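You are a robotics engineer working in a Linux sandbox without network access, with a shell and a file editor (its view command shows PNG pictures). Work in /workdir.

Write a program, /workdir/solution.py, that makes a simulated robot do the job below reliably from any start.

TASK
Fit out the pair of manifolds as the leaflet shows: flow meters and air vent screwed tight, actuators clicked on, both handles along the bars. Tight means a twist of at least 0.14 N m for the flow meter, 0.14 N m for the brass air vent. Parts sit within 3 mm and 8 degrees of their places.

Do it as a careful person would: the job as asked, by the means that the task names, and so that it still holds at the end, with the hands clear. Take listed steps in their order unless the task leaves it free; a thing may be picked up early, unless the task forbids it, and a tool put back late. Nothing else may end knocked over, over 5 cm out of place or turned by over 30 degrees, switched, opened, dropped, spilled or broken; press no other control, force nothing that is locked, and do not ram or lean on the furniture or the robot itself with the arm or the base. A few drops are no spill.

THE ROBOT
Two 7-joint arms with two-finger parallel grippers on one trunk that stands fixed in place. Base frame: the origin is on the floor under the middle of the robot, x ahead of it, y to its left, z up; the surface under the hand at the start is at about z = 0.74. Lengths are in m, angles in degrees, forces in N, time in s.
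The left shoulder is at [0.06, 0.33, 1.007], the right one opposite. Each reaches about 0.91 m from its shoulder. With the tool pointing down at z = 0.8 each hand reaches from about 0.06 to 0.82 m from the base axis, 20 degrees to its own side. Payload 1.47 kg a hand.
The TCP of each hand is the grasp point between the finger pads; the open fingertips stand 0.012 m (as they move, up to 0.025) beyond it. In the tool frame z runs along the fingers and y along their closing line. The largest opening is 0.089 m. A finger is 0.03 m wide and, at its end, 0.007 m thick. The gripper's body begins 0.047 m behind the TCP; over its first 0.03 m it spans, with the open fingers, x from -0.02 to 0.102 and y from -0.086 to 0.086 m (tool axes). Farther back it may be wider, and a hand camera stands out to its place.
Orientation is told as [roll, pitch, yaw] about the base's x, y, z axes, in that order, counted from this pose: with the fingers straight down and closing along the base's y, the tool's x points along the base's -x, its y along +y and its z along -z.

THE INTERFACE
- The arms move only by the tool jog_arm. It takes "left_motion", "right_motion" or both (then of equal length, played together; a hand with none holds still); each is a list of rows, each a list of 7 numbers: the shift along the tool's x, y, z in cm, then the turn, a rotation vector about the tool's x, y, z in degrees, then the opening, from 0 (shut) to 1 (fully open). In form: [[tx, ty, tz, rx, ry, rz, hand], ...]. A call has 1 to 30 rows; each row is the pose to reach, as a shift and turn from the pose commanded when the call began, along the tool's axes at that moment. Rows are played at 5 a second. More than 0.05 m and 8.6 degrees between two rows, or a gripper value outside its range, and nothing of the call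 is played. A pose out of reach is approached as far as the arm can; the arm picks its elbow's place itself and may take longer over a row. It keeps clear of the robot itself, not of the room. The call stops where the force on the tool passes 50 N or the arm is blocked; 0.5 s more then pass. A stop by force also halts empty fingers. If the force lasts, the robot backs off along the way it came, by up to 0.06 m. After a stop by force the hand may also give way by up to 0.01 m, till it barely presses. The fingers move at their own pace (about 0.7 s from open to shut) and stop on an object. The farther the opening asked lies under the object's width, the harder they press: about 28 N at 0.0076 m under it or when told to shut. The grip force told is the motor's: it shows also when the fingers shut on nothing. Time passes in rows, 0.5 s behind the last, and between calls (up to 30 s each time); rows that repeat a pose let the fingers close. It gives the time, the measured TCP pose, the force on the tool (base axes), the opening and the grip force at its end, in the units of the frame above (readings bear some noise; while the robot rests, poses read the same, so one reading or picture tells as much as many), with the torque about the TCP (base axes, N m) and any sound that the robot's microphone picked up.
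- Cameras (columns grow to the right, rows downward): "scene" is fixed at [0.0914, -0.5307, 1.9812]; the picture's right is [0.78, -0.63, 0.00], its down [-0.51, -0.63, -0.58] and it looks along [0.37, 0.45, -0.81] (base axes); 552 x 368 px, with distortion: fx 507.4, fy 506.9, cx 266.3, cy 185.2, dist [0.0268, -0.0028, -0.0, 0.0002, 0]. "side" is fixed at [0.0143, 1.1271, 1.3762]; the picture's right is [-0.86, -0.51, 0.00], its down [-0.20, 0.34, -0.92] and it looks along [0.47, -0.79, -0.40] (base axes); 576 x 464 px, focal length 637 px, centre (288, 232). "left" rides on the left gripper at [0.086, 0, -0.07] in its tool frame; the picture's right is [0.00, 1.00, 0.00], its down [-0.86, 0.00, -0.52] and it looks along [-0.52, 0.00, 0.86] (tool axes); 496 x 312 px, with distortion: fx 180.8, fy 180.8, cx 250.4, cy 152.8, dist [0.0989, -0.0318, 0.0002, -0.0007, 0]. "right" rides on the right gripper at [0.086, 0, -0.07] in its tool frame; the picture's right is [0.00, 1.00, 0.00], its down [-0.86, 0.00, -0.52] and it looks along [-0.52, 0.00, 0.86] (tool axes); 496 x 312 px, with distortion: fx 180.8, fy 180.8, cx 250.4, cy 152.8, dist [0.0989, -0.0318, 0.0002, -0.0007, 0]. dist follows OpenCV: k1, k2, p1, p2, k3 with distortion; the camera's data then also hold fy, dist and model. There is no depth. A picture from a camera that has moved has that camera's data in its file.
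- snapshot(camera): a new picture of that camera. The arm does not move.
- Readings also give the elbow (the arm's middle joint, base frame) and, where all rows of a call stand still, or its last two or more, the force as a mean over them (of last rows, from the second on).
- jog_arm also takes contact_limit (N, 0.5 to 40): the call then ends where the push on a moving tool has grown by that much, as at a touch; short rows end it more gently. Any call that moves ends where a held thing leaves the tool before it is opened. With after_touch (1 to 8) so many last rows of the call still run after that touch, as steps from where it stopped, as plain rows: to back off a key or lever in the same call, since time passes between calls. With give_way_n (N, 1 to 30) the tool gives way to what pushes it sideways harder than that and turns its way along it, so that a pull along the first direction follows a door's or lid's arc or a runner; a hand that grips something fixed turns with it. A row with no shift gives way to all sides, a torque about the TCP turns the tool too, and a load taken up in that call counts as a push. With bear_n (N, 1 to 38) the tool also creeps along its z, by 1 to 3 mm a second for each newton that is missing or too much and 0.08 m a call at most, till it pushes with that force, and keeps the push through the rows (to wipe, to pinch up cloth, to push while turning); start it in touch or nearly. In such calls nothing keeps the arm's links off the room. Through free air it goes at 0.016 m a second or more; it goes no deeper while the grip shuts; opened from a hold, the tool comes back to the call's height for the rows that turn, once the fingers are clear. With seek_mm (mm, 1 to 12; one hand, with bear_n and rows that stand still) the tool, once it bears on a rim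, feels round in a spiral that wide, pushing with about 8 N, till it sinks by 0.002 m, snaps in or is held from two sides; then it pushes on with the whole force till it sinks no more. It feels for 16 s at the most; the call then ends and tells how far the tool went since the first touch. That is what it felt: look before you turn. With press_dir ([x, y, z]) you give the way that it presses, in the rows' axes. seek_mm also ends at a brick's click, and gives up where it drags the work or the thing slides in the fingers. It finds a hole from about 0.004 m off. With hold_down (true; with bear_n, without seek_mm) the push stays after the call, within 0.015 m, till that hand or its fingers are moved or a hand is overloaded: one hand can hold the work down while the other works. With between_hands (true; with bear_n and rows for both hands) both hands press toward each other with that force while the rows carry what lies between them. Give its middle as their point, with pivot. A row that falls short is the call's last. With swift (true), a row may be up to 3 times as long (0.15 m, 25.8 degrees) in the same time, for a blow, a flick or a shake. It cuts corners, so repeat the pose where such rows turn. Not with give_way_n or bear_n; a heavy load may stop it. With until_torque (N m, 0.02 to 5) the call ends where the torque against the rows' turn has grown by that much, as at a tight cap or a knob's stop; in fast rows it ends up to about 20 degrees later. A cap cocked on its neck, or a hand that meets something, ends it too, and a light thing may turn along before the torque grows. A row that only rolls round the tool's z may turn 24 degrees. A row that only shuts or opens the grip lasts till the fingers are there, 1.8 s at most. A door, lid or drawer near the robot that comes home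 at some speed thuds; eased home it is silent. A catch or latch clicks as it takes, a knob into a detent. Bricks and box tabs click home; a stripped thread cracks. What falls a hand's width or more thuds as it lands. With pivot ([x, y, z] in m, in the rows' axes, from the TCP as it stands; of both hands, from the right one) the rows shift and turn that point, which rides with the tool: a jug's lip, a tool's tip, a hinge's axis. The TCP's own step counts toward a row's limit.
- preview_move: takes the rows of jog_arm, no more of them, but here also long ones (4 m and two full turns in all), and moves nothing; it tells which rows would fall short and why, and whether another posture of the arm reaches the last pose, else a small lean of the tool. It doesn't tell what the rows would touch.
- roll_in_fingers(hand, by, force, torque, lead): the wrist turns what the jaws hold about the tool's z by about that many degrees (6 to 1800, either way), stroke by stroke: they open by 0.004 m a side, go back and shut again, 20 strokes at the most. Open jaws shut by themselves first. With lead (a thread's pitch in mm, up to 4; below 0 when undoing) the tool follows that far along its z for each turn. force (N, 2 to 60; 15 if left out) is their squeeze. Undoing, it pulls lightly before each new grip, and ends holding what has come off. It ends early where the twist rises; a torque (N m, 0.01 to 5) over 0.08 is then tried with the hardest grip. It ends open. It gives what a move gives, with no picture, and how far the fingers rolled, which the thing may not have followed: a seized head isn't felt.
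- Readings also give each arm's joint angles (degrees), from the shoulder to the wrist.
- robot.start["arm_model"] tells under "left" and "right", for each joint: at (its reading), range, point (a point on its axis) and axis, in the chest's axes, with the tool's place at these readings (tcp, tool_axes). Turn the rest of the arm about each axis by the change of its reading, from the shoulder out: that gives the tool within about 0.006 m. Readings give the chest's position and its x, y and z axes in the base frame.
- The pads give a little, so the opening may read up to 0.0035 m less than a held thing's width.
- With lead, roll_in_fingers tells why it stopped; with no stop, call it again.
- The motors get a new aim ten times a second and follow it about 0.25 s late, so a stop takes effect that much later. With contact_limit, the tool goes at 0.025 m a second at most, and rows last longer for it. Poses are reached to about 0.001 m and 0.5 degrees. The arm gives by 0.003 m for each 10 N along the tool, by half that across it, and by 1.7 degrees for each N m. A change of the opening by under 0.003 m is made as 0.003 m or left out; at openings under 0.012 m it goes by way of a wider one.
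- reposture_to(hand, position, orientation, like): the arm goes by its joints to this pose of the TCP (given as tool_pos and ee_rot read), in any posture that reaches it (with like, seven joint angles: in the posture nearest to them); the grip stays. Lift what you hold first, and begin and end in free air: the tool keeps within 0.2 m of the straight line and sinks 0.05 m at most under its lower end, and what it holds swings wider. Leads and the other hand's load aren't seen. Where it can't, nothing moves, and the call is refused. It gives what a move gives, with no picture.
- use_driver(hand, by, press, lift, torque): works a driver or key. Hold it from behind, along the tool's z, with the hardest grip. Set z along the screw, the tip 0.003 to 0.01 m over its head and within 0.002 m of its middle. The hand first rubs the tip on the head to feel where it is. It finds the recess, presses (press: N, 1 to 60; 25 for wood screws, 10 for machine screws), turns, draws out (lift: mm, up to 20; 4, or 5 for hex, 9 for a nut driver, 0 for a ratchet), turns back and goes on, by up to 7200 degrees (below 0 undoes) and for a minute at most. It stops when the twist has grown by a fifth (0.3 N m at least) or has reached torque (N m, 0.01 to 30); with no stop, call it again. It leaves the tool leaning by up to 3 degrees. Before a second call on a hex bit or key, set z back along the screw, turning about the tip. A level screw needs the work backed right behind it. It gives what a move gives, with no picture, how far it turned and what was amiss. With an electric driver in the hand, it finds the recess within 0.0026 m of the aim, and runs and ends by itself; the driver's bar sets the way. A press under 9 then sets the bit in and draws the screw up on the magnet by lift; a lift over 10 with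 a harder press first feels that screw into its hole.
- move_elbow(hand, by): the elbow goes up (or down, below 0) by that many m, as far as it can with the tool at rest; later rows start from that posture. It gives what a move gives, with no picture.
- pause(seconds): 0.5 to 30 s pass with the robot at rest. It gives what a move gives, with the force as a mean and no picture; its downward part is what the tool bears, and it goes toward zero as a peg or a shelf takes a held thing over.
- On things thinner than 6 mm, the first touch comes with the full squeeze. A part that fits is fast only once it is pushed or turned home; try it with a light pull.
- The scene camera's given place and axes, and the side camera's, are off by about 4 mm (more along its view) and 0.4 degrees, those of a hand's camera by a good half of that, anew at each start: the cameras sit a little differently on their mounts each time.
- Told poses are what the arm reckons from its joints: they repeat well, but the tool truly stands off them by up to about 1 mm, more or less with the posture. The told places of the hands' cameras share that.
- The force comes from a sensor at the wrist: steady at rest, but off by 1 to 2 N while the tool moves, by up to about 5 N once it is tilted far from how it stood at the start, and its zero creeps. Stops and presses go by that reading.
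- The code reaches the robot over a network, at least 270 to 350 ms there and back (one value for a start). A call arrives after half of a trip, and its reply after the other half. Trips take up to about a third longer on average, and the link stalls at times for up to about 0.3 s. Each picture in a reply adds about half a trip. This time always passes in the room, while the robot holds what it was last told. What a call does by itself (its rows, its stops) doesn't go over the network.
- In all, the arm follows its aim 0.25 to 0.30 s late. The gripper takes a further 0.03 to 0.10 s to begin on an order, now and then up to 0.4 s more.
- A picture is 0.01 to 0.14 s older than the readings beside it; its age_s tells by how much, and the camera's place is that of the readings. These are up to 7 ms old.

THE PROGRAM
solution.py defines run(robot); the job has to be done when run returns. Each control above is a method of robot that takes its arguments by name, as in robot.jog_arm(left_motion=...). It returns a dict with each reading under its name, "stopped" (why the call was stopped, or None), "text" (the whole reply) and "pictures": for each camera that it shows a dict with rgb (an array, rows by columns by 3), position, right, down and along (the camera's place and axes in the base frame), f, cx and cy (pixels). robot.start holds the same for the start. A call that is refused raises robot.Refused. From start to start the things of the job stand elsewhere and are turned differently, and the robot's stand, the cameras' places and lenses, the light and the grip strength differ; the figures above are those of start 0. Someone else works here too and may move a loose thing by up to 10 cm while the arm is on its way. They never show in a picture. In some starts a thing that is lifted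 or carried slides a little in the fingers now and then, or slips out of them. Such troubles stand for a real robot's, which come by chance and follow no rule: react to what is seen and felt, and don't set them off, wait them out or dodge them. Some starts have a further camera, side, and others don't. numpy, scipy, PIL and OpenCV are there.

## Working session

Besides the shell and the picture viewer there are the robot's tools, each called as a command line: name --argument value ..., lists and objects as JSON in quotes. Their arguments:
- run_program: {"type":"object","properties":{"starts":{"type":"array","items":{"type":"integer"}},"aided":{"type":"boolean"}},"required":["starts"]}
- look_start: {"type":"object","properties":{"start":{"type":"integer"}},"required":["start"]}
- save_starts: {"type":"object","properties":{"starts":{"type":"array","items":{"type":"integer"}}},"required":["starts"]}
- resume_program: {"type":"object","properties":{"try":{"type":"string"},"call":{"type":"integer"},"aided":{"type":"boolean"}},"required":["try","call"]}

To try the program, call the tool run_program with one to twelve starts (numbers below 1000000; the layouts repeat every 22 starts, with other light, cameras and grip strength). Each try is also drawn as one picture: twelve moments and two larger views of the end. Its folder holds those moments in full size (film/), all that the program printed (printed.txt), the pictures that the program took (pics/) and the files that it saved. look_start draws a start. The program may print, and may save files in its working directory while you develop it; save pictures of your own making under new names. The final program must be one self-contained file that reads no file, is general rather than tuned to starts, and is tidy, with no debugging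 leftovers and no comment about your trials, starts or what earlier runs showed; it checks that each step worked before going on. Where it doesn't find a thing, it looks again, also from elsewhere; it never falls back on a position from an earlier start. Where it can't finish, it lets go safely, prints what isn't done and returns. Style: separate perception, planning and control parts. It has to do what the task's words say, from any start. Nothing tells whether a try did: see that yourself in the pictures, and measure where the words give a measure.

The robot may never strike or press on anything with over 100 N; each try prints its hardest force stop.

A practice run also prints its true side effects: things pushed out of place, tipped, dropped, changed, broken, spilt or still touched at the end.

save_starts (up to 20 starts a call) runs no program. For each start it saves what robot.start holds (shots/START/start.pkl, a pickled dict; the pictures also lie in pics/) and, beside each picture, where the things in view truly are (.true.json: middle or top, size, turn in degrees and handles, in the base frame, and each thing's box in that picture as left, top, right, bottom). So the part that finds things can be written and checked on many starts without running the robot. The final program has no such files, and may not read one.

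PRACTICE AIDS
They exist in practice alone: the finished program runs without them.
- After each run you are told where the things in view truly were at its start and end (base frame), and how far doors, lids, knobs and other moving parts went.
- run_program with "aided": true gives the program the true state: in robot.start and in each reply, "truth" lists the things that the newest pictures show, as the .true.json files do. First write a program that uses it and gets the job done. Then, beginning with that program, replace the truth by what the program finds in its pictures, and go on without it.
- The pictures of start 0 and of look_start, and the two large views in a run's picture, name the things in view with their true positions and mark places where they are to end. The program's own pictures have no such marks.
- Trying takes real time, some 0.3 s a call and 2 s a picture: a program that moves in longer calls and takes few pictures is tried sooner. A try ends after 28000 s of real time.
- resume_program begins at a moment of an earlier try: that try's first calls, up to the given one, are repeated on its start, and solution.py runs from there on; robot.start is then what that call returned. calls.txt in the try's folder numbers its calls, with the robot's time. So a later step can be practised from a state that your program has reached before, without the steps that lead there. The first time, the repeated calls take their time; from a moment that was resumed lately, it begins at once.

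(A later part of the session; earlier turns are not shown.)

```bash
cd /workdir; cat dev/src/15_models.py dev/src/20_view.py
```

```text
def tip_reach(opening):
    """How far the fingertips stand beyond the TCP; they swing on a parallel linkage."""
    return float(np.sqrt(0.055 ** 2 - (opening / 2 - 0.0089) ** 2)) - 0.03004


def finger_solids(opening):
    """Fingers and their links in the tool frame."""
    gap, tip, solids = opening / 2 / MM, tip_reach(opening) / MM, []
    for side in (-1, 1):
        for half, inner, outer, back, front in ((15.5, gap, gap + 7, tip - 40, tip),
                                                (6, gap, gap + 10.5, tip - 40, tip - 12),
                                                (15.5, gap, gap + 18, tip - 56, tip - 38),
                                                (8, gap, gap + 33, tip - 70, tip - 48),
                                                (15.5, gap / 2, 26 + 0.8 * gap, -60, tip - 54),
                                                (8, 30, 52 + 0.77 * gap, -92, tip - 62)):
            solids.append(Box((-half, half), (side * inner, side * outer), (back, front), "dark"))
    return solids


CAMERA = Pose(np.array([85.5, 0.0, -70.4]) * MM, turn("y", -31.13) @ turn("z", 90))
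PALM = Box((-22, 22), (-51, 51), (-85, -47), "pale")
WRIST = [Box((-32, 32), (-51, 51), (-120, -85), "pale"),
         Box((-39, 39), (-51, 51), (-180, -120), "pale"),
         Box((-50, 50), (-50, 50), (-300, -180), "pale"),
         Box((-56, -20), (-16, 16), (-130, -88), "dark"),
         Box((25, 92), (-7, 7), (-107, -93), "dark", pitch=-42),
         Box((72, 100), (-15, 15), (-86, -57), "dark", pitch=-31)]

FLOW_X, RETURN_X = 50, -50
CIRCUIT_YS = (90, 30, -30, -90)
POCKET_Y, VENT_Y, STEM_Y = -150, -210, 160
BAR_TOPS = {FLOW_X: 92.5, RETURN_X: 67.5}
PORT_TOP, SEAT_TOP, POCKET_HEIGHT, STEM_HEIGHT, BOARD_TOP = 107.0, 90.3, 14.0, 25.3, 12.5


def manifold_solids():
    """The two bars on their board. The origin lies on the table amid the circuits; y runs along the bars."""
    solids = [Box((-94, 94), (-237, 207), (0, BOARD_TOP), "wood")]
    solids += [Tube(4, BOARD_TOP, 14.8, "pale", "t", at=(x, y)) for x in (-82.2, 82.2) for y in (195.5, -225)]
    for y in (*CIRCUIT_YS, VENT_Y):
        solids += [Tube(13.8, BAR_TOPS[FLOW_X], PORT_TOP, "brass", "tsb", 9.5, (FLOW_X, y)),
                   Tube(9.6, BAR_TOPS[FLOW_X], PORT_TOP - 1.4, None, "i", 8.67, (FLOW_X, y))]
    for y in CIRCUIT_YS:
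        solids += [Tube(11.9, 80, SEAT_TOP, "brass", "ts", at=(RETURN_X, y)),
                   Tube(1.86, SEAT_TOP, 95.4, "pale", "t", at=(RETURN_X, y)),
                   Tube(15.8, 74, 78.2, "pale", "t", at=(RETURN_X, y)),
                   Tube(17, 67, 74, "brass", at=(RETURN_X, y))]
    for x, end, colour in ((FLOW_X, -228, "red"), (RETURN_X, -168, "blue")):
        top = BAR_TOPS[x]
        solids += [Box((x - 16, x + 16), (end, 188), (top - 33, top - 0.5), "pale"),
                   Box((x - 13, x + 13), (end - 8, end), (top - 30, top - 3), "brass"),
                   Box((x - 19, x + 19), (104, 117), (top - 36, top + 3), colour),
                   Tube(11, top - 2, top + 15, "pale", at=(x, STEM_Y)),
                   Box((x - 4.5, x + 4.5), (STEM_Y - 4.5, STEM_Y + 4.5), (top + 15.3, top + STEM_HEIGHT), "brass", "a"),
                   Tube(9.92, top, top + POCKET_HEIGHT, "brass", "tsib", 4.5, (x, POCKET_Y))]
    return solids


MANIFOLD = manifold_solids()
LEAFLET_STAND = [Box((146, 340), (-254, 223), (72, 90), "wood", "t"),
                 Box((156, 330), (-224, -186), (0, 72), "wood"),
                 Box((156, 330), (155, 193), (0, 72), "wood"),
                 Box((228, 238), (-226, 196), (75, 405), None, pitch=25)]
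RACK_TOP, RACK_HOLE = 22.0, 11.5
NEEDLE = 67.5
RACK = [Box((-125, 125), (-65, 65), (0, RACK_TOP), "wood", "t")]


@dataclass(frozen=True, eq=False)
class Kind:
    """A sort of part. Its frame has the origin at its foot and z along its axis.

    colour is the colour that it is found by, width what the jaws read on it
    and band the heights between which they may take it. rests are the turns
    in which it can lie once it has fallen. It looks the same again after a
    turn by period about its axis; 0 stands for a round part.
    """
    name: str
    count: int
    solids: list
    colour: str
    width: float
    band: tuple
    rests: tuple
    period: float = 0.0
    racked: bool = False

    @cached_property
    def points(self):
        return Body(self.solids, ORIGIN).surface(6 * MM)

    @cached_property
    def mark(self):
        """The middle of its largest piece in its colour."""
        return max((s for s in self.solids if s.colour == self.colour), key=lambda s: s.half.prod()).pose.at


def thermometer(colour):
    solids = [Tube(3.5, 0, 14, "pale"), Tube(21, 14, 27, colour, "sb"), Tube(17.3, 26, 27.6, "pale", "t")]
    return Kind(f"{colour} thermometer", 1, solids, colour, 42 * MM, (15 * MM, 27 * MM),
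                (("y", 39), ("y", 90), ("y", 180)), period=360.0, racked=True)


def handle(colour):
    wings = [Box((side * 8, side * 28), (-3.2, 3.2), (6.5, 21), colour, "a", pitch=-side * 25) for side in (-1, 1)]
    return Kind(f"{colour} handle", 1, [Box((-10, 10), (-10, 10), (0, 16), colour, "a"), *wings],
                colour, 20 * MM, (0, 16 * MM), (("x", 90), ("x", 180), ("y", 30)), period=180.0)


FLOW_METER = Kind("flow meter", 4,
                  [Tube(7.5, 0, 12, "brass"), Tube(14.2, 12, 19.5, "brass"), Tube(12.3, 19.5, 39, "dark", "ts"),
                   Tube(7.85, 39, 66.5, "pale", "ts")],
                  "dark", 24.5 * MM, (22 * MM, 40 * MM), (("y", 93),), racked=True)
VENT = Kind("air vent", 1,
            [Tube(7.5, 0, 12, "brass", "s"), Tube(12, 12, 21, "brass"), Tube(15.7, 21, 56.6, "brass", "tsb"),
             Tube(10, 56.6, 60, "brass"), Tube(4.9, 60, 67, "dark", "ts")],
            "brass", 31.6 * MM, (24 * MM, 56 * MM), (("y", 90),), racked=True)
RING = Kind("lock ring", 4, [Tube(16.6, 0, 14.5, "red", "tsbi", 12.6)], "red", 32.8 * MM, (0, 15 * MM), (("y", 90),))
ACTUATOR = Kind("actuator", 4,
                [Tube(18, 0, 17.2, None), Tube(21, 17.2, 47.8, "pale", "sb"), Tube(19, 47.8, 51, "pale"),
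                 Tube(11, 48, 52.2, "blue", "t")],
                "blue", 41.5 * MM, (19 * MM, 47 * MM), (("y", 90), ("y", 180)))
BLUE_THERMOMETER, RED_THERMOMETER = thermometer("blue"), thermometer("red")
BLUE_HANDLE, RED_HANDLE = handle("blue"), handle("red")
KINDS = (FLOW_METER, VENT, RING, ACTUATOR, BLUE_THERMOMETER, RED_THERMOMETER, BLUE_HANDLE, RED_HANDLE)


# ======================================================================
# Perception
# ======================================================================

WORK_AREA = np.array([[0.30, -0.62], [1.00, 0.72]])
SIGHT = 0.42
HAND_MARGIN = 2 * MM


@dataclass
class Calibration:
    """What has been learnt about one hand's camera.

    mount corrects its told place: a shift along its own axes, then a rotation
    vector in degrees. table is the colour in which it shows the table.
    """
    mount: np.ndarray = field(default_factory=lambda: np.zeros(6))
    table: np.ndarray = None


def ramp(values, low, high):
    return np.clip((values - low) / (high - low), 0, 1)


def colour_maps(image, table):
    """For each colour, how well each pixel fits it, from 0 to 1."""
    tones = np.log(cv2.GaussianBlur(image, (0, 0), 0.6) / table.astype(np.float32) + 0.06)
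    red, blue, light = tones[..., 0] - tones[..., 1], tones[..., 2] - tones[..., 1], tones.mean(-1)
    warm = red - blue
    grey = ramp(warm, 0.45, 0.3) * ramp(warm, -0.25, -0.12)
    return {"red": ramp(red, 0.3, 0.6) * ramp(red + blue, -0.05, 0.15),
            "blue": ramp(warm, -0.06, -0.26) * ramp(blue, 0.03, 0.13),
            "brass": ramp(blue, -0.44, -0.6) * ramp(red + blue, 0.0, -0.2),
            "wood": ramp(blue, -0.15, -0.25) * ramp(blue, -0.6, -0.46) * ramp(red, 0.42, 0.32),
            "pale": grey * np.maximum(ramp(warm, 0.02, 0.08) * ramp(light, -1.0, -0.6), ramp(light, 0.15, 0.4)),
            "dark": ramp(light, -0.3, -0.7) * ramp(warm, 0.72, 0.52) * ramp(warm, -0.15, 0.0),
            "table": ramp(np.abs(warm), 0.16, 0.07) * ramp(light, 0.5, 0.3)}


@lru_cache(maxsize=4)
def pixel_rays(shape, focal, centre, lens):
    """The ray of every pixel in the camera's axes, scaled to a depth of 1."""
    matrix = np.array([[focal[0], 0, centre[0]], [0, focal[1], centre[1]], [0, 0, 1]])
    pixels = np.indices(shape)[::-1].transpose(1, 2, 0).reshape(-1, 1, 2).astype(float)
    flat = cv2.undistortPointsIter(pixels, matrix, np.array(lens), None, None, (3, 20, 1e-6))
    return np.dstack([flat.reshape(*shape, 2), np.ones(shape)]).astype(np.float32)


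class View:
    """One picture of a hand's camera, with the pose of that hand."""

    def __init__(self, picture, opening, calibration):
        self.image = picture["rgb"].astype(np.float32)
        u, _, vt = np.linalg.svd(np.array([picture[k] for k in ("right", "down", "along")], float).T)
        self.told = Pose(np.array(picture["position"], float), u @ vt)
        self.focal = np.array([picture["f"], picture.get("fy", picture["f"])])
        self.centre = np.array([picture["cx"], picture["cy"]])
        self.lens = np.array(picture.get("dist", np.zeros(5)), float)
        self.tool, self.calibration = self.told @ CAMERA.inverse(), calibration
        self.hand = Body([*finger_solids(opening), PALM], self.tool)

    @cached_property
    def colours(self):
        return colour_maps(self.image, self.calibration.table)

    def camera(self, mount=None):
        mount = self.calibration.mount if mount is None else mount
        return self.told @ Pose(mount[:3], turn_about(mount[3:]))

    @property
    def eye(self):
        return self.camera().at

    def project(self, points, mount=None):
        local = self.camera(mount).local(points)
        depth = np.maximum(local[..., 2], 1e-4)
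        x, y = local[..., 0] / depth, local[..., 1] / depth
        k1, k2, p1, p2, k3 = self.lens
        r2 = np.minimum(x * x + y * y, 2.8)
        gain = 1 + r2 * (k1 + r2 * (k2 + r2 * k3))
        warped = np.stack([x * gain + 2 * p1 * x * y + p2 * (r2 + 2 * x * x),
                           y * gain + p1 * (r2 + 2 * y * y) + 2 * p2 * x * y], -1)
        return warped * self.focal + self.centre

    def rays(self):
        local = pixel_rays(self.image.shape[:2], tuple(self.focal), tuple(self.centre), tuple(self.lens))
        return local @ self.camera().axes.T.astype(np.float32)

    def inside(self, pixels, margin=2):
        rows, columns = self.image.shape[:2]
        return ((pixels >= margin) & (pixels <= np.array([columns, rows]) - 1 - margin)).all(-1)

    def sees(self, points, others=()):
        """Which points lie in the picture, hidden by neither the hand nor the other bodies."""
        seen = self.inside(self.project(points))
        for body in (self.hand, *others):
            seen &= ~body.hides(self.eye, points, 1 * MM)
        return seen

    def pixel_size(self, point):
        return float(np.linalg.norm(point - self.eye) / self.focal[0])


def sample(image, pixels, method=cv2.INTER_CUBIC):
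    """Interpolated values of an image at an array of pixels."""
    flat = pixels.reshape(-1, 2).astype(np.float32)
    padded = np.vstack([flat, np.zeros((256 - len(flat) % 256, 2), np.float32)]).reshape(-1, 256, 2)
    values = cv2.remap(image, padded[..., 0], padded[..., 1], method, borderMode=cv2.BORDER_REPLICATE)
    return values.reshape(-1, *image.shape[2:])[:len(flat)].reshape(*pixels.shape[:-1], *image.shape[2:])


@dataclass
class Edges:
    """Outline points of a body and where a picture shows an edge across each."""
    view: View
    points: np.ndarray
    normals: np.ndarray
    found: np.ndarray
    weights: np.ndarray

    def misses(self, pose, mount=None):
        """Distances in pixels between the outline at this pose and the edges."""
        return ((self.view.project(pose.apply(self.points), mount) - self.found) * self.normals).sum(1)


CONTRAST = np.array([[0.33, 0.5, 0.17], [0.9, -0.9, 0.0], [0.45, 0.45, -0.9]], np.float32).T


def find_edges(view, body, reach, others=()):
    """Look for the strongest edge within reach pixels of each visible outline point."""
    step = max(1.2 * MM, 2.5 * view.pixel_size(body.pose.at))
    points, tangents = body.outline(view.eye, step)
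    seen = view.sees(body.pose.apply(points), others)
    points, tangents = points[seen], tangents[seen]
    pixels = view.project(body.pose.apply(points))
    along = view.project(body.pose.apply(points + 1e-4 * tangents)) - pixels
    along /= np.linalg.norm(along, axis=1, keepdims=True) + 1e-12
    normals = along[:, ::-1] * [1, -1]
    if not len(points):
        return Edges(view, points, normals, pixels, np.zeros(0))
    offsets = np.arange(-reach - 0.75, reach + 0.76, 0.25)
    line = pixels[:, None] + offsets[:, None] * normals[:, None]
    profile = np.mean([sample(view.image, line + shift * along[:, None]) for shift in (-0.8, 0, 0.8)], 0) @ CONTRAST
    slope = np.linalg.norm(profile[:, 4:] - profile[:, :-4], axis=2)
    offsets = offsets[2:-2]
    peaks = np.where((slope[:, 1:-1] >= slope[:, :-2]) & (slope[:, 1:-1] >= slope[:, 2:]), slope[:, 1:-1], 0)
    best = (peaks * np.exp(-0.5 * (offsets[1:-1] / reach) ** 2)).argmax(1)
    row = np.arange(len(best))
    before, top, after = (slope[row, best + k] for k in range(3))
    offset = offsets[best + 1] + 0.125 * np.clip((after - before) / (2 * top - before - after + 1e-6), -1, 1)
    weights = np.clip((peaks[row, best] - 3) / 12, 0, 1)
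    return Edges(view, points, normals, pixels + offset[:, None] * normals, weights)


def soften(misses, scale=0.5):
    """Residuals whose squares grow only slowly for outliers."""
    return np.sign(misses) * np.sqrt(np.log1p((misses / scale) ** 2))


def refine(views, body, frame, slack, others=(), reaches=(3, 2, 1.5)):
    """Move a body until its outlines lie on the views' edges.

    slack is the doubt in its pose: millimetres along and degrees about the
    axes of frame. Returns the pose and the share of the outline points that fit.
    """
    def posed(values):
        change = values * slack
        return body.pose.spun(turn_about(frame.axes @ change[3:]), frame.at).moved(frame.axes @ change[:3] * MM)

    values = np.zeros(6)
    for reach in reaches:
        found = [find_edges(view, Body(body.solids, posed(values)), reach, others) for view in views]
        values = least_squares(
            lambda v: np.concatenate([0.7 * e.weights * soften(e.misses(posed(v)), reach / 3) for e in found] + [v]),
            values, max_nfev=8).x
    pose = posed(values)
    fits = np.concatenate([(np.abs(e.misses(pose)) < 0.8) & (e.weights > 0.2) for e in found])
    return pose, fits.sum() / max(len(fits), 10)
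```

```bash
cd /workdir; cat dev/src/25_manifold.py dev/src/30_sketch.py dev/src/35_scene.py
```

```text
MOUNT_UNITS = np.array([MM, MM, MM, 1, 1, 1])


def table_colour(views):
    """The commonest colour of the work area, which is the table's."""
    points = np.stack(np.meshgrid(*np.linspace(*WORK_AREA, 90).T, [TABLE_Z]), -1).reshape(-1, 3)
    colours = np.vstack([sample(view.image, view.project(points[view.sees(points)])) for view in views])
    tones = np.log(np.maximum(colours, 1))
    centre = np.median(tones, axis=0)
    for _ in range(5):
        off = tones - centre
        near = (np.abs(off.mean(1)) < 0.3) & (np.ptp(off, axis=1) < 0.2)
        centre = np.median(tones[near], axis=0) if near.any() else centre
    return np.exp(centre)


def manifold_marks():
    """Groups of points on the manifold: their colour, height, places and weight."""
    def around(x, ys, radius):
        return np.vstack([[x, y] + circle(radius, 0, radius)[:, :2] for y in ys])

    gaps = (60, 0, -60, -120)
    return [("brass", PORT_TOP, around(FLOW_X, (*CIRCUIT_YS, VENT_Y), 11), 1.0),
            ("brass", SEAT_TOP, around(RETURN_X, CIRCUIT_YS, 7), 1.0),
            ("pale", BAR_TOPS[FLOW_X], around(FLOW_X, gaps, 6), 0.5),
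            ("pale", BAR_TOPS[RETURN_X], around(RETURN_X, gaps, 6), 0.5),
            ("red", BAR_TOPS[FLOW_X] + 3, around(FLOW_X, [111], 4), 0.5),
            ("blue", BAR_TOPS[RETURN_X] + 3, around(RETURN_X, [111], 4), 0.5)]


def spot_manifold(view):
    """The pose at which the manifold's colours fit a view best, and how well, from 0 to 1."""
    step, margin = 3 * MM, 85
    xs, ys = (np.arange(low - margin * step, high + margin * step, step) for low, high in ((0.45, 0.85), (-0.3, 0.3)))
    grid = np.stack(np.meshgrid(xs, ys, indexing="ij"), -1)
    marks, maps = manifold_marks(), []
    for colour, height, _, _ in marks:
        pixels = view.project(np.dstack([grid, np.full(grid.shape[:2], TABLE_Z + height * MM)]))
        maps.append(cv2.blur(sample(view.colours[colour], pixels) * view.inside(pixels), (3, 3)))
    best = (-1.0, None)
    for yaw in np.arange(-30, 30.1, 1.5):
        score = 0
        for (_, _, places, weight), evidence in zip(marks, maps):
            for i, j in np.round(places * MM @ turn("z", yaw)[:2, :2].T / step).astype(int):
                score = score + weight / len(places) * evidence[margin + i:i - margin, margin + j:j - margin]
        i, j = np.unravel_index(score.argmax(), score.shape)
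        if score[i, j] > best[0]:
            best = (score[i, j], Pose.upright(xs[margin + i], ys[margin + j], TABLE_Z, yaw))
    return best[1], best[0] / sum(mark[3] for mark in marks)


def shifted(pose, change):
    """A pose after a shift in millimetres and a turn about the vertical."""
    return Pose(pose.at + change[:3] * MM, turn("z", change[3]) @ pose.axes)


def calibrate(views, pose):
    """Fit the manifold's pose and the cameras' mounts together to its outlines in several views.

    Returns the pose and the share of the outline points that found their edge.
    """
    calibrations = list({id(view.calibration): view.calibration for view in views}.values())
    slot = {id(calibration): 3 + 6 * k for k, calibration in enumerate(calibrations)}
    spread = np.tile([3, 3, 3, 0.3, 0.3, 0.3], len(calibrations))
    start, values = pose, np.r_[0, 0, 0, np.concatenate([c.mount / MOUNT_UNITS for c in calibrations])]

    def misses(values, edges):
        at = slot[id(edges.view.calibration)]
        return edges.misses(shifted(start, np.insert(values[:3], 2, 0)), values[at:at + 6] * MOUNT_UNITS)

    for reach in (7, 6, 5, 4, 3, 2.5, 2, 1.5):
        found = [find_edges(view, Body(MANIFOLD, pose), reach) for view in views]
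        values = least_squares(
            lambda v: np.concatenate([0.2 * e.weights * soften(misses(v, e), reach / 3) for e in found] + [v[3:] / spread]),
            values, max_nfev=6).x
        pose = shifted(start, np.insert(values[:3], 2, 0))
        for calibration in calibrations:
            calibration.mount = values[slot[id(calibration)]:][:6] * MOUNT_UNITS
    return pose, float(np.concatenate([(np.abs(misses(values, e)) < 0.8) * (e.weights > 0.2) for e in found]).mean())


@dataclass
class Match:
    """How a body at a pose bears out in a picture.

    gain is the area, in square millimetres, that it explains better than the
    known things do, and novelty that area's share of the whole. Of its pieces
    in its own colour, shown is the share that nothing hides and agreement the
    share that has the colour. spill is how much of that colour lies round it.
    """
    pose: Pose
    gain: float = 0.0
    novelty: float = 0.0
    shown: float = 0.0
    agreement: float = 0.0
    spill: float = 0.0


def widen(image, pixels):
    return cv2.dilate(image.astype(np.float32), np.ones((2 * pixels + 1, 2 * pixels + 1)))


class Sketch:
    """What a view ought to show: for each pixel, the nearest known surface and how well its colour fits."""

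    def __init__(self, view, bodies):
        self.view, self.eye, self.rays = view, view.eye, view.rays()
        self.depth = (TABLE_Z - self.eye[2]) / np.minimum(self.rays[..., 2], -1e-3)
        ground = self.eye[:2] + self.rays[..., :2] * self.depth[..., None]
        in_area = ((ground > WORK_AREA[0]) & (ground < WORK_AREA[1])).all(-1)
        self.fit = np.where(in_area, view.colours["table"], 1).astype(np.float32)
        for body in bodies:
            self.add(body)
        self.add(view.hand, HAND_MARGIN, coloured=False)

    def cast(self, body, grow=0.0):
        """The window round a body, and in it the depth and the number of the solid seen."""
        corners, size = body.corners(), np.array(self.depth.shape[::-1])
        ahead = self.view.camera().local(corners)[:, 2] > 0.005
        low, high = np.zeros(2, int), size * ahead.any()
        if ahead.all():
            pixels = self.view.project(corners)
            margin = 4 + 0.05 * np.ptp(pixels, axis=0).max()
            low, high = (np.clip(limit, 0, size).astype(int) for limit in (pixels.min(0) - margin, pixels.max(0) + margin))
        window = np.s_[low[1]:high[1], low[0]:high[0]]
        rays = self.rays[window]
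        hits = body.hits(self.eye, rays.reshape(-1, 3), grow).reshape(len(body.solids), *rays.shape[:2])
        return window, hits.min(0), hits.argmin(0)

    def add(self, body, grow=0.0, coloured=True):
        for piece in body.pieces():
            window, depth, _ = self.cast(piece, grow)
            nearer, colour = depth < self.depth[window], piece.solids[0].colour
            self.depth[window][nearer] = depth[nearer]
            self.fit[window][nearer] = self.view.colours[colour][window][nearer] if colour and coloured else 1

    def on_level(self, pixel, z):
        """Where a pixel's ray meets the level z."""
        ray = sample(self.rays, np.array([pixel]))[0]
        return self.eye + ray * (z - self.eye[2]) / min(ray[2], -1e-3)

    def judge(self, kind, pose):
        middle, colours = pose.apply(kind.mark), self.view.colours
        window, depth, number = self.cast(Body(kind.solids, pose))
        covered, shown = np.isfinite(depth), depth < self.depth[window]
        if not shown.any():
            return Match(pose)
        evidence, counted, own = np.zeros(depth.shape), np.zeros_like(shown), np.zeros_like(shown)
        for k, solid in enumerate(kind.solids):
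            if solid.colour:
                mask = covered & (number == k)
                evidence[mask] = colours[solid.colour][window][mask]
                counted |= mask & shown
                own |= mask & (solid.colour == kind.colour)
        profit = (1.3 * evidence - self.fit[window] - 0.3)[counted]
        halo = widen(covered, 4) > widen(covered, 1)
        framed = self.view.inside(self.view.project(pose.apply(kind.points))).mean()
        return Match(pose, gain=profit.sum() * (self.view.pixel_size(middle) / MM) ** 2,
                     novelty=profit.sum() / max(counted.sum(), 1),
                     shown=framed * (own & shown).sum() / max(own.sum(), 1),
                     agreement=widen(colours[kind.colour][window], 1)[own & shown].sum() / max((own & shown).sum(), 1),
                     spill=(colours[kind.colour] * (self.fit < 1))[window][halo].sum() / max(halo.sum(), 1))

    def slide(self, kind, pose, reach):
        """The pose, within reach of this one and on its level, at which a part explains most."""
        middle = pose.apply(kind.mark)
        (rows, columns), depth, number = self.cast(Body(kind.solids, pose))
        if not np.isfinite(depth).any():
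            return pose
        pad = int(np.ceil(reach / self.view.pixel_size(middle)))
        window = np.s_[max(rows.start - pad, 0):rows.stop + pad, max(columns.start - pad, 0):columns.stop + pad]
        free = self.depth[window] > np.median(depth[np.isfinite(depth)]) - 15 * MM
        gains = 0
        for k, solid in enumerate(kind.solids):
            if solid.colour:
                profit = (1.3 * self.view.colours[solid.colour][window] - self.fit[window] - 0.3) * free
                template = np.isfinite(depth) & (number == k)
                gains = gains + cv2.matchTemplate(profit.astype(np.float32), template.astype(np.float32), cv2.TM_CCORR)
        row, column = np.unravel_index(gains.argmax(), gains.shape)
        shift = np.array([window[1].start + column - columns.start, window[0].start + row - rows.start])
        return pose.moved(self.on_level(self.view.project(middle) + shift, middle[2]) - middle)

    def blobs(self, colour):
        """The middles of the patches of a colour that nothing known explains, the largest first."""
        mask = ((self.view.colours[colour] > 0.5) & (self.fit < 0.5)).astype(np.uint8)
        mask = cv2.morphologyEx(mask, cv2.MORPH_OPEN, np.ones((2, 2), np.uint8))
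        _, _, stats, middles = cv2.connectedComponentsWithStats(mask)
        depths = sample(self.depth.astype(np.float32), middles[1:], cv2.INTER_NEAREST)
        areas = stats[1:, cv2.CC_STAT_AREA] * (depths / self.view.focal[0] / MM) ** 2
        return [middles[1 + k] for k in np.argsort(-areas)[:10] if areas[k] > 60 and stats[1 + k, cv2.CC_STAT_AREA] > 10]


def spot_rack(view, bodies):
    """The pose of the wooden rack, if the view shows the whole of it."""
    sketch, level = Sketch(view, bodies), TABLE_Z + RACK_TOP * MM
    low = sketch.eye[2] + sketch.rays[..., 2] * sketch.depth < TABLE_Z + MM
    mask = (low & (view.colours["wood"] > 0.5) & (sketch.fit < 0.5)).astype(np.uint8)
    count, labels, stats, _ = cv2.connectedComponentsWithStats(cv2.morphologyEx(mask, cv2.MORPH_OPEN, np.ones((5, 5))))
    for label in 1 + np.argsort(-stats[1:, cv2.CC_STAT_AREA])[:3]:
        rays = sketch.rays[labels == label]
        places = sketch.eye[:2] + rays[:, :2] * (level - sketch.eye[2]) / rays[:, 2:]
        (x, y), size, yaw = cv2.minAreaRect((places / MM).astype(np.float32))
        if np.abs(np.sort(size)[::-1] - 2 * RACK[0].half[:2] / MM).max() < 25:
            pose = Pose.upright(x * MM, y * MM, TABLE_Z, yaw + 90 * (size[1] > size[0]))
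            return refine([view], Body(RACK, pose), pose, (8, 8, 0.1, 0.01, 0.01, 4), bodies, (5, 4, 3, 2))[0]
    return None



@dataclass(eq=False)
class Part:
    """A part and its pose. range is how near the camera was that last measured it."""
    kind: Kind
    pose: Pose
    range: float = np.inf
    seen: int = 0

    @property
    def body(self):
        return Body(self.kind.solids, self.pose)

    @property
    def middle(self):
        return self.pose.apply(self.kind.mark)


class Scene:
    """All that is known of where things are."""

    def __init__(self, manifold):
        self.manifold, self.rack = manifold, None
        self.loose, self.fitted = [], []
        self.looks = 0

    def furniture(self):
        bodies = [Body(MANIFOLD, self.manifold), Body(LEAFLET_STAND, self.manifold)]
        return bodies + ([Body(RACK, self.rack)] if self.rack else [])

    def bodies(self, without=None):
        return self.furniture() + [part.body for part in self.fitted + self.loose if part is not without]

    def missing(self, kind):
        return kind.count - sum(part.kind is kind for part in self.fitted + self.loose)

    def supports(self):
        """The level tops that a part can rest on besides the table."""
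        board, shelf = Body(MANIFOLD[:1], self.manifold), Body(LEAFLET_STAND[:1], self.manifold)
        return [board, shelf] + ([Body(RACK, self.rack)] if self.rack else [])

    def levels(self, place):
        """The heights at which a thing can rest at a place."""
        levels = [TABLE_Z]
        for support in self.supports():
            low, high = support.corners()[:, 2].min(), support.corners()[:, 2].max()
            if support.distance(np.array([place[0], place[1], high])) < MM:
                levels = levels * int(low > TABLE_Z + 0.02) + [high]
        return levels

    def update(self, view):
        """Check the loose parts against a view, drop those that are gone and add those that are new."""
        self.looks += 1
        if self.rack is None:
            self.rack = spot_rack(view, self.furniture())
        sketch = Sketch(view, self.furniture() + [part.body for part in self.fitted])
        for part in sorted(self.loose, key=lambda part: np.linalg.norm(part.middle - view.eye)):
            if self.follow(part, sketch):
                sketch.add(part.body)
            else:
                self.loose.remove(part)
        for colour in ("blue", "red", "dark", "brass") * 2:
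            for pixel in sketch.blobs(colour):
                self.discover(sketch, colour, pixel)

    def follow(self, part, sketch):
        """Measure a known part anew where the view allows it. False if the view shows that it is gone."""
        reach = np.linalg.norm(part.middle - sketch.eye)
        match = sketch.judge(part.kind, part.pose)
        if reach > SIGHT or match.shown < 0.6:
            return True
        slid = sketch.judge(part.kind, sketch.slide(part.kind, part.pose, 8 * MM))
        if np.linalg.norm(slid.pose.at - part.pose.at) > 3 * MM and slid.novelty > match.novelty + 0.15:
            match, part.range = slid, np.inf
        if match.agreement < 0.4 or match.novelty < 0.05:
            return False
        part.seen = self.looks
        if reach < 1.15 * part.range and match.shown > 0.8:
            _, rival = self.explain(sketch, part.kind.colour, sketch.view.project(part.middle))
            if rival.gain > 1.25 * match.gain and rival.novelty > match.novelty and rival.shown > 0.7:
                return False
            self.measure(part, match.pose, sketch.view)
        return True

    def measure(self, part, pose, view):
        """Refine the place and the turn of a resting part. Returns the share of its outline that fits."""
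        slack = (4, 4, 0.1, 0.1, 0.1, 8 if part.kind.period == 180 or pose.tilt > 10 else 0.1)
        frame = Pose(pose.apply(part.kind.mark))
        part.pose, share = refine([view], Body(part.kind.solids, pose), frame, slack, self.bodies(part))
        part.range = np.linalg.norm(part.middle - view.eye)
        if part.kind.period == 360 and pose.tilt < 60:
            part.pose = read_dial(view, part)
        return share

    def explain(self, sketch, colour, pixel):
        """The kind of standing part, and its match, that best explains a colour at a pixel."""
        options = [(kind, match) for kind in KINDS if kind.colour == colour for match in self.standing(sketch, kind, pixel)]
        return max(options, key=lambda option: option[1].gain, default=(None, Match(ORIGIN)))

    def discover(self, sketch, colour, pixel):
        """Add the standing part that makes a patch of colour, if one does."""
        kind, match = self.explain(sketch, colour, pixel)
        if match.shown < 0.7 or match.agreement < 0.45 or match.novelty < 0.12 or match.spill > 0.25:
            return
        part = Part(kind, match.pose, seen=self.looks); part.m = match
        match.share = self.measure(part, match.pose, sketch.view)
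        if match.share < 0.45:
            return
        if self.missing(kind) <= 0:
            unseen = [other for other in self.loose if other.kind is kind and other.seen < self.looks]
            if not unseen:
                return
            self.loose.remove(min(unseen, key=lambda other: np.linalg.norm(other.pose.at - part.pose.at)))
        self.loose.append(part)
        sketch.add(part.body)

    def standing(self, sketch, kind, pixel):
        """The ways in which a part may stand on the table or in the rack so as to show at a pixel."""
        options = [(TABLE_Z, 0.0)] + [(TABLE_Z + RACK_TOP * MM, RACK_HOLE * MM)] * kind.racked
        for level, sunk in options:
            middle = sketch.on_level(pixel, level - sunk + kind.mark[2])
            if np.linalg.norm(middle - sketch.eye) > SIGHT:
                continue
            for yaw in range(0, 180, 15) if kind.period == 180 else (0,):
                pose = Pose.upright(middle[0], middle[1], level - sunk, yaw)
                pose = sketch.slide(kind, sketch.slide(kind, pose, 20 * MM), 5 * MM)
                if np.isclose(self.levels(pose.at), level, atol=2 * MM).any():
                    yield sketch.judge(kind, pose)


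def read_dial(view, part):
    """A thermometer's pose, turned about its axis so that x points to the top of its dial."""
    angles = np.arange(0, 360, 3)
    spokes = np.array([turn("z", angle)[:, 0] for angle in angles])[:, None] * np.arange(3, 10)[:, None] * MM
    shades = sample(view.image, view.project(part.pose.apply(spokes + [0, 0, 27.6 * MM]))).mean(1)
    other = 0 if part.kind.colour == "blue" else 2
    darkness = -cv2.GaussianBlur(np.tile(shades[:, [1, other]].mean(1), 3)[None], (0, 0), 1.5)[0, len(angles):-len(angles)]
    return part.pose @ Pose.upright(0, 0, 0, angles[darkness.argmax()] - NEEDLE)
```

```bash
cd /workdir; cat dev/lib.py; cat dev/base.py; cat solution.py; ls runs; ls /tmp/*.py /tmp/cal*.pkl | head -60
```

```text
import sys,pickle,glob,time,os
exec(''.join(open(f).read() for f in sorted(glob.glob('/workdir/dev/src/*.py'))))
def tool_of(r,h): return Pose(np.array(r[h+'_tool_pos']),Rotation.from_euler('xyz',r[h+'_ee_rot'],degrees=True).as_matrix()@TOOL_DOWN)
def survey(start):
    data,o=pickle.load(open(glob.glob(f'/workdir/runs/01[23]_start{start}/survey.pkl')[0],'rb'))
    C={'left':Calibration(),'right':Calibration()}
    V={'left':[],'right':[]}; truth={}
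    for h,p,r in data:
        V[h].append(View(p,0.0887,C[h]))
        for t in r['truth']: truth[(t['name'],tuple(t['centre']))]=t
    for h in V: C[h].table=table_colour(V[h][:1])
    f=f'/tmp/cal{start}.pkl'; M=None
    if os.path.exists(f):
        at,ax,C['left'].mount,C['right'].mount=pickle.load(open(f,'rb')); M=Pose(at,ax)
    return V,list(truth.values()),M
def draw(v,bodies,sc=3,all_edges=False,col=(0,255,0)):
    im=cv2.resize((255*(v.image/255)**0.75).astype(np.uint8)[...,::-1],None,fx=sc,fy=sc,interpolation=cv2.INTER_CUBIC)
    for b in bodies:
        if all_edges:
            import copy
            S=[copy.copy(s) for s in b.solids]
            for s in S: s.edges='tsb' if isinstance(s,Tube) else 'a'
            b=Body(S,b.pose)
        p,_=b.outline(v.eye,max(0.001,2*v.pixel_size(b.pose.at))); p=b.pose.apply(p); p=p[v.inside(v.project(p))]
        for q in (v.project(p)+0.5)*sc-0.5: cv2.circle(im,(int(round(q[0])),int(round(q[1]))),1,col,-1)
    return im
KN=lambda:{'red lock ring':RING,'flow meter':FLOW_METER,'valve actuator':ACTUATOR,'red thermometer':RED_THERMOMETER,'blue thermometer':BLUE_THERMOMETER,'red butterfly handle':RED_HANDLE,'blue butterfly handle':BLUE_HANDLE}
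def true_parts(T):
    K=KN()
    P=[(K[t['name']],Pose.upright(*t['centre'][:2],t['foot_top_z'][0],t['yaw'])) for t in T if t['name'] in K]
    b=np.array([t['centre'] for t in T if t['name']=='blue thermometer'][0]); r=np.array([t['centre'] for t in T if t['name']=='red thermometer'][0])
    fm=np.mean([t['centre'] for t in T if t['name']=='flow meter'],0)
    RP=Pose.upright(*((b+r)/2)[:2],TABLE_Z,bearing((b+r)/2-fm))
    P.append((VENT,RP@Pose.upright(0.07,0,0.0105)))
    return P,RP@Pose.upright(-0.035,0,0)
def crop(v,point,half,bodies=(),size=300,all_edges=False):
    c=v.project(point); r=half/v.pixel_size(point); sc=size/(2*r)
    A=np.array([[sc,0,size/2-sc*c[0]],[0,sc,size/2-sc*c[1]]])
    im=cv2.warpAffine((255*(v.image/255)**0.75).astype(np.uint8)[...,::-1],A,(size,size),flags=cv2.INTER_CUBIC)
    import copy
    for b in bodies:
        if all_edges:
            S=[copy.copy(s) for s in b.solids]
            for s in S: s.edges=('tsbi' if s.bore else 'tsb') if isinstance(s,Tube) else 'a'
            b=Body(S,b.pose)
        p,_=b.outline(v.eye,0.002); p=b.pose.apply(p)
        for q in v.project(p)*sc+A[:,2]: cv2.circle(im,(int(round(q[0])),int(round(q[1]))),1,(0,255,0),-1)
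    return im
def sheet(ims,cols,name='v/a.png'):
    ims=list(ims)
    while len(ims)%cols: ims.append(np.zeros_like(ims[0]))
    cv2.imwrite(name,np.vstack([np.hstack(ims[i:i+cols]) for i in range(0,len(ims),cols)]))
import numpy as np, cv2, pickle, time, os, json
from scipy.spatial.transform import Rotation as Rot
R0 = np.diag([-1.0, 1.0, -1.0])
def rot(roll=0, pitch=0, yaw=0):
    return Rot.from_euler('xyz', [roll, pitch, yaw], degrees=True).as_matrix() @ R0
class Rob:
    def __init__(s, robot):
        s.r = robot; s.last = dict(robot.start); s.grip = {h: min(1, s.last[h+'_opening']/0.0887) for h in ('left','right')}
        s.n = 0
    def pos(s, h): return np.array(s.last[h+'_tool_pos'])
    def R(s, h): return rot(*s.last[h+'_ee_rot'])
    def call(s, name, v=False, **kw):
        t=time.time()
        out = getattr(s.r, name)(**kw)
        s.last.update(out)
        if v or out.get('stopped'):
            print('>>', name, {k:(x if 'motion' not in k else (len(x),np.round(x[-1],3).tolist())) for k,x in kw.items()}, 'real %.1f'%(time.time()-t), list(out.get('pictures',{})))
            print('\n'.join('    '+l for l in out['text'].split('\n') if not l.startswith('chest') and 'elbow' not in l and (v==2 or not l.startswith('left_' if ('right_motion' in kw or kw.get('hand')=='right') else 'right_'))))
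        return out
    def rows(s, h, p, R, g=None, step=0.04, astep=7.0, hold=0):
        p0, Ra = s.pos(h), s.R(h)
        g = s.grip[h] if g is None else g
        d = Ra.T @ (np.array(p)-p0); rv = Rot.from_matrix(Ra.T @ R).as_rotvec(degrees=True)
        n = int(max(1, np.ceil(np.linalg.norm(d)/step), np.ceil(np.linalg.norm(rv)/astep)))
        rows = [[*(d*100*k/n), *(rv*k/n), g] for k in range(1, n+1)]
        return [[float(x) for x in r] for r in rows + [rows[-1]]*hold]
    def go(s, h, p=None, R=None, g=None, step=0.04, astep=7.0, hold=0, v=False, **kw):
        p = s.pos(h) if p is None else p
        R = s.R(h) if R is None else R
        while True:
            rows = s.rows(h, p, R, g, step, astep, hold)
            if g is not None: s.grip[h] = g
            out = s.call('jog_arm', v=v, **{h+'_motion': rows[:30]}, **kw)
            if len(rows) <= 30 or out['stopped']: return out
    def shot(s, cam, name):
        out = s.call('snapshot', camera=cam)
        pic = out['pictures'][cam]
        pickle.dump({'pic':pic, 'read':{k:v for k,v in s.last.items() if k not in('pictures',)}}, open(f'{name}.pkl','wb'))
        return pic
def leanR(az, lean, flip=True):
    """fingers lean away along azimuth az; camera on the far side when flip"""
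    return Rot.from_euler('z', az, degrees=True).as_matrix() @ Rot.from_euler('y', -lean, degrees=True).as_matrix() @ rot(0,0,180 if flip else 0)
def eul(R):
    return [float(x) for x in Rot.from_matrix(R @ R0.T).as_euler('xyz', degrees=True)]
def tipz(w): return 0.012 + np.sqrt(0.055**2-(w/2-0.0089)**2) - 0.04204
def home(b,h):
    b.call('reposture_to', hand=h, position=[0.42,0.42 if h=='left' else -0.42,1.03], orientation=[0,0,180], like=[0,0,0,105,0,75,0])
def things(robot,name): return [t for t in robot.start['truth'] if t['name']==name]
import numpy as np, cv2, pickle, time, os, json
from scipy.spatial.transform import Rotation as Rot
R0 = np.diag([-1.0, 1.0, -1.0])
def rot(roll=0, pitch=0, yaw=0):
    return Rot.from_euler('xyz', [roll, pitch, yaw], degrees=True).as_matrix() @ R0
class Rob:
    def __init__(s, robot):
        s.r = robot; s.last = dict(robot.start); s.grip = {h: min(1, s.last[h+'_opening']/0.0887) for h in ('left','right')}
        s.n = 0
    def pos(s, h): return np.array(s.last[h+'_tool_pos'])
    def R(s, h): return rot(*s.last[h+'_ee_rot'])
    def call(s, name, v=False, **kw):
        t=time.time()
        out = getattr(s.r, name)(**kw)
        s.last.update(out)
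        if v or out.get('stopped'):
            print('>>', name, {k:(x if 'motion' not in k else (len(x),np.round(x[-1],3).tolist())) for k,x in kw.items()}, 'real %.1f'%(time.time()-t), list(out.get('pictures',{})))
            print('\n'.join('    '+l for l in out['text'].split('\n') if not l.startswith('chest') and 'elbow' not in l and (v==2 or not l.startswith('left_' if ('right_motion' in kw or kw.get('hand')=='right') else 'right_'))))
        return out
    def rows(s, h, p, R, g=None, step=0.04, astep=7.0, hold=0):
        p0, Ra = s.pos(h), s.R(h)
        g = s.grip[h] if g is None else g
        d = Ra.T @ (np.array(p)-p0); rv = Rot.from_matrix(Ra.T @ R).as_rotvec(degrees=True)
        n = int(max(1, np.ceil(np.linalg.norm(d)/step), np.ceil(np.linalg.norm(rv)/astep)))
        rows = [[*(d*100*k/n), *(rv*k/n), g] for k in range(1, n+1)]
        return [[float(x) for x in r] for r in rows + [rows[-1]]*hold]
    def go(s, h, p=None, R=None, g=None, step=0.04, astep=7.0, hold=0, v=False, **kw):
        p = s.pos(h) if p is None else p
        R = s.R(h) if R is None else R
        while True:
            rows = s.rows(h, p, R, g, step, astep, hold)
            if g is not None: s.grip[h] = g
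            out = s.call('jog_arm', v=v, **{h+'_motion': rows[:30]}, **kw)
            if len(rows) <= 30 or out['stopped']: return out
    def shot(s, cam, name):
        out = s.call('snapshot', camera=cam)
        pic = out['pictures'][cam]
        pickle.dump({'pic':pic, 'read':{k:v for k,v in s.last.items() if k not in('pictures',)}}, open(f'{name}.pkl','wb'))
        return pic
def leanR(az, lean, flip=True):
    """fingers lean away along azimuth az; camera on the far side when flip"""
    return Rot.from_euler('z', az, degrees=True).as_matrix() @ Rot.from_euler('y', -lean, degrees=True).as_matrix() @ rot(0,0,180 if flip else 0)
def eul(R):
    return [float(x) for x in Rot.from_matrix(R @ R0.T).as_euler('xyz', degrees=True)]
def tipz(w): return 0.012 + np.sqrt(0.055**2-(w/2-0.0089)**2) - 0.04204
def home(b,h):
    b.call('reposture_to', hand=h, position=[0.42,0.42 if h=='left' else -0.42,1.03], orientation=[0,0,180], like=[0,0,0,105,0,75,0])
def things(robot,name): return [t for t in robot.start['truth'] if t['name']==name]
# ---- experiment helpers
def log(b,h,tag=''):
    L=b.last
    t=L.get('text','')
    extra=[l for l in t.split('\n') if not (l.startswith('left_') or l.startswith('right_') or l.startswith('chest') or l.startswith('time'))]
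    print('%-14s n%d t%.0f'%(tag,b.n,L['time']),'p',np.round(np.array(L[h+'_tool_pos'])*1000,1),'r',L[h+'_ee_rot'],'F',L[h+'_ft_force'],'T',L[h+'_wrist_torque'],'o',L[h+'_opening'],'g',L[h+'_grasp_force'],'|',L.get('stopped'),'|',' '.join(e for e in extra if 'joints allow' not in e)[:260])
_c=Rob.call
def _call(s,name,v=False,**kw):
    out=getattr(s.r,name)(**kw); s.last.update(out); s.n+=1
    return out
Rob.call=_call
def settle(b,h,p,R,n=2):
    for k in range(n):
        b.go(h,p,R)
def truth(b,name,near,cam='scene'):
    out=b.call('snapshot',camera=cam)
    ts=[t for t in out.get('truth',[]) if t['name']==name]
    if not ts: print('   truth: none'); return None
    t=min(ts,key=lambda t:np.linalg.norm(np.array(t['centre'][:2])-near[:2]))
    print('   truth',{k:t[k] for k in t if k not in('box','size')}); return t
def spin(b,h,deg,g=None,dz=0,step=8.0,**kw):
    R=b.R(h); ax=R.T@np.array([0,0,-1.0]); n=int(np.ceil(abs(deg)/step))
    if g is not None: b.grip[h]=g
    rows=[[float(x) for x in (*(ax*dz*100*k/n),*(ax*deg*k/n),b.grip[h])] for k in range(1,n+1)]
    return b.call('jog_arm',**{h+'_motion':rows},**kw)
def grip(b,h,w,n=1):
    b.grip[h]=min(1,w/0.0887)
    return b.call('jog_arm',**{h+'_motion':[[0,0,0,0,0,0,b.grip[h]]]*n})
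def shift(b,h,d,n=1,hold=0,**kw):
    d=b.R(h).T@np.array(d)*100
    rows=[[float(x) for x in (*(d*k/n),0,0,0,b.grip[h])] for k in range(1,n+1)]
    return b.call('jog_arm',**{h+'_motion':rows+[rows[-1]]*hold},**kw)
M0=np.array([0.6548,0.0256,0.74])
def slog(b,h,tag=''):
    L=b.last; t=L.get('text','')
    extra=[l for l in t.split('\n') if not (l.startswith('left_') or l.startswith('right_') or l.startswith('chest') or l.startswith('time') or 'joints allow' in l)]
    print('%-8s n%d'%(tag,b.n),np.round(np.array(L[h+'_tool_pos'])*1000,1),'F',L[h+'_ft_force'],'T',L[h+'_wrist_torque'],'o',L[h+'_opening'],' '.join(extra)[:200])
def pick(b,h,xy,zlow,w,az,lean,off=0.0):
    """lowest pad corner at zlow; returns tcp - (xy,0)"""
    R=leanR(az,lean); c,s=np.cos(np.radians(lean)),np.sin(np.radians(lean))
    fw=np.array([np.cos(np.radians(az)),np.sin(np.radians(az)),0])
    p=np.r_[xy,zlow+tipz(w)*c+0.015*s]-fw*off
    b.go(h,[*p[:2],0.93],R,g=(w+0.016)/0.0887); b.go(h,p+[0,0,0.04],R); settle(b,h,p+[0,0,0.04],R,1); b.go(h,p,R,step=0.01,contact_limit=8); slog(b,h,'at')
    grip(b,h,0); slog(b,h,'grip'); d=R.T@(b.pos(h)-np.r_[xy,0])
    shift(b,h,[0,0,0.04],n=3); b.go(h,[*p[:2],0.97],R); slog(b,h,'lift')
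    return d
def probe(b,h,n,fmax=38,dz=0.001):
    for k in range(n):
        shift(b,h,[0,0,-dz]); slog(b,h,'step')
        if b.last[h+'_ft_force'][2]>fmax: break
def run(robot):
    b = Rob(robot)
    home(b,'left'); home(b,'right')
    data=[]
    for h,s in (('right',-1),('left',1)):
        P=[(0.56,0.10,1.04,-15,25),(0.62,0.08,0.97,-95,0),(0.62,0.05,0.95,-20,15),(0.62,0.08,0.97,70,0)]
        P+=[(0.66,0.32,0.96,0,30),(0.52,0.30,0.97,0,25)] if s<0 else [(0.70,0.28,0.99,0,30),(0.70,0.48,0.99,10,30),(0.50,0.48,0.99,15,25),(0.48,0.25,0.99,-5,25)]
        for (x,y,z,az,lean) in P:
            b.go(h,[x,s*y,z],leanR(az*s,lean)); 
            if b.last['stopped']: print(h,x,y,z,b.last['stopped'])
            o=b.call('snapshot',camera=h)
            data.append((h,o['pictures'][h],{k:v for k,v in o.items() if k!='pictures'}))
        home(b,h)
    o=b.call('snapshot',camera='scene')
    pickle.dump((data,o),open('survey.pkl','wb'))
003_start3
004_start3
005_start0
006_start0
007_start0
008_start0
009_start0
010_start0
011_start0
012_start22
012_start23
012_start24
012_start25
012_start26
012_start27
012_start28
012_start29
012_start30
012_start31
012_start32
013_start33
013_start34
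013_start35
013_start36
013_start37
013_start38
013_start39
013_start40
013_start41
013_start42
013_start43
/tmp/cal22.pkl
/tmp/cal23.pkl
/tmp/cal24.pkl
/tmp/cal25.pkl
/tmp/cal26.pkl
/tmp/cal27.pkl
/tmp/cal28.pkl
/tmp/cal29.pkl
/tmp/cal30.pkl
/tmp/cal31.pkl
/tmp/cal32.pkl
/tmp/cal33.pkl
/tmp/cal34.pkl
/tmp/cal35.pkl
/tmp/cal36.pkl
/tmp/cal37.pkl
/tmp/cal38.pkl
/tmp/cal39.pkl
/tmp/cal40.pkl
/tmp/cal41.pkl
/tmp/cal42.pkl
/tmp/cal43.pkl
/tmp/geo.py
/tmp/geo2.py
/tmp/t.py
/tmp/t1.py
/tmp/t2.py
/tmp/t3.py
/tmp/t4.py
/tmp/t5.py
/tmp/t6.py
/tmp/t7.py
/tmp/t8.py
```

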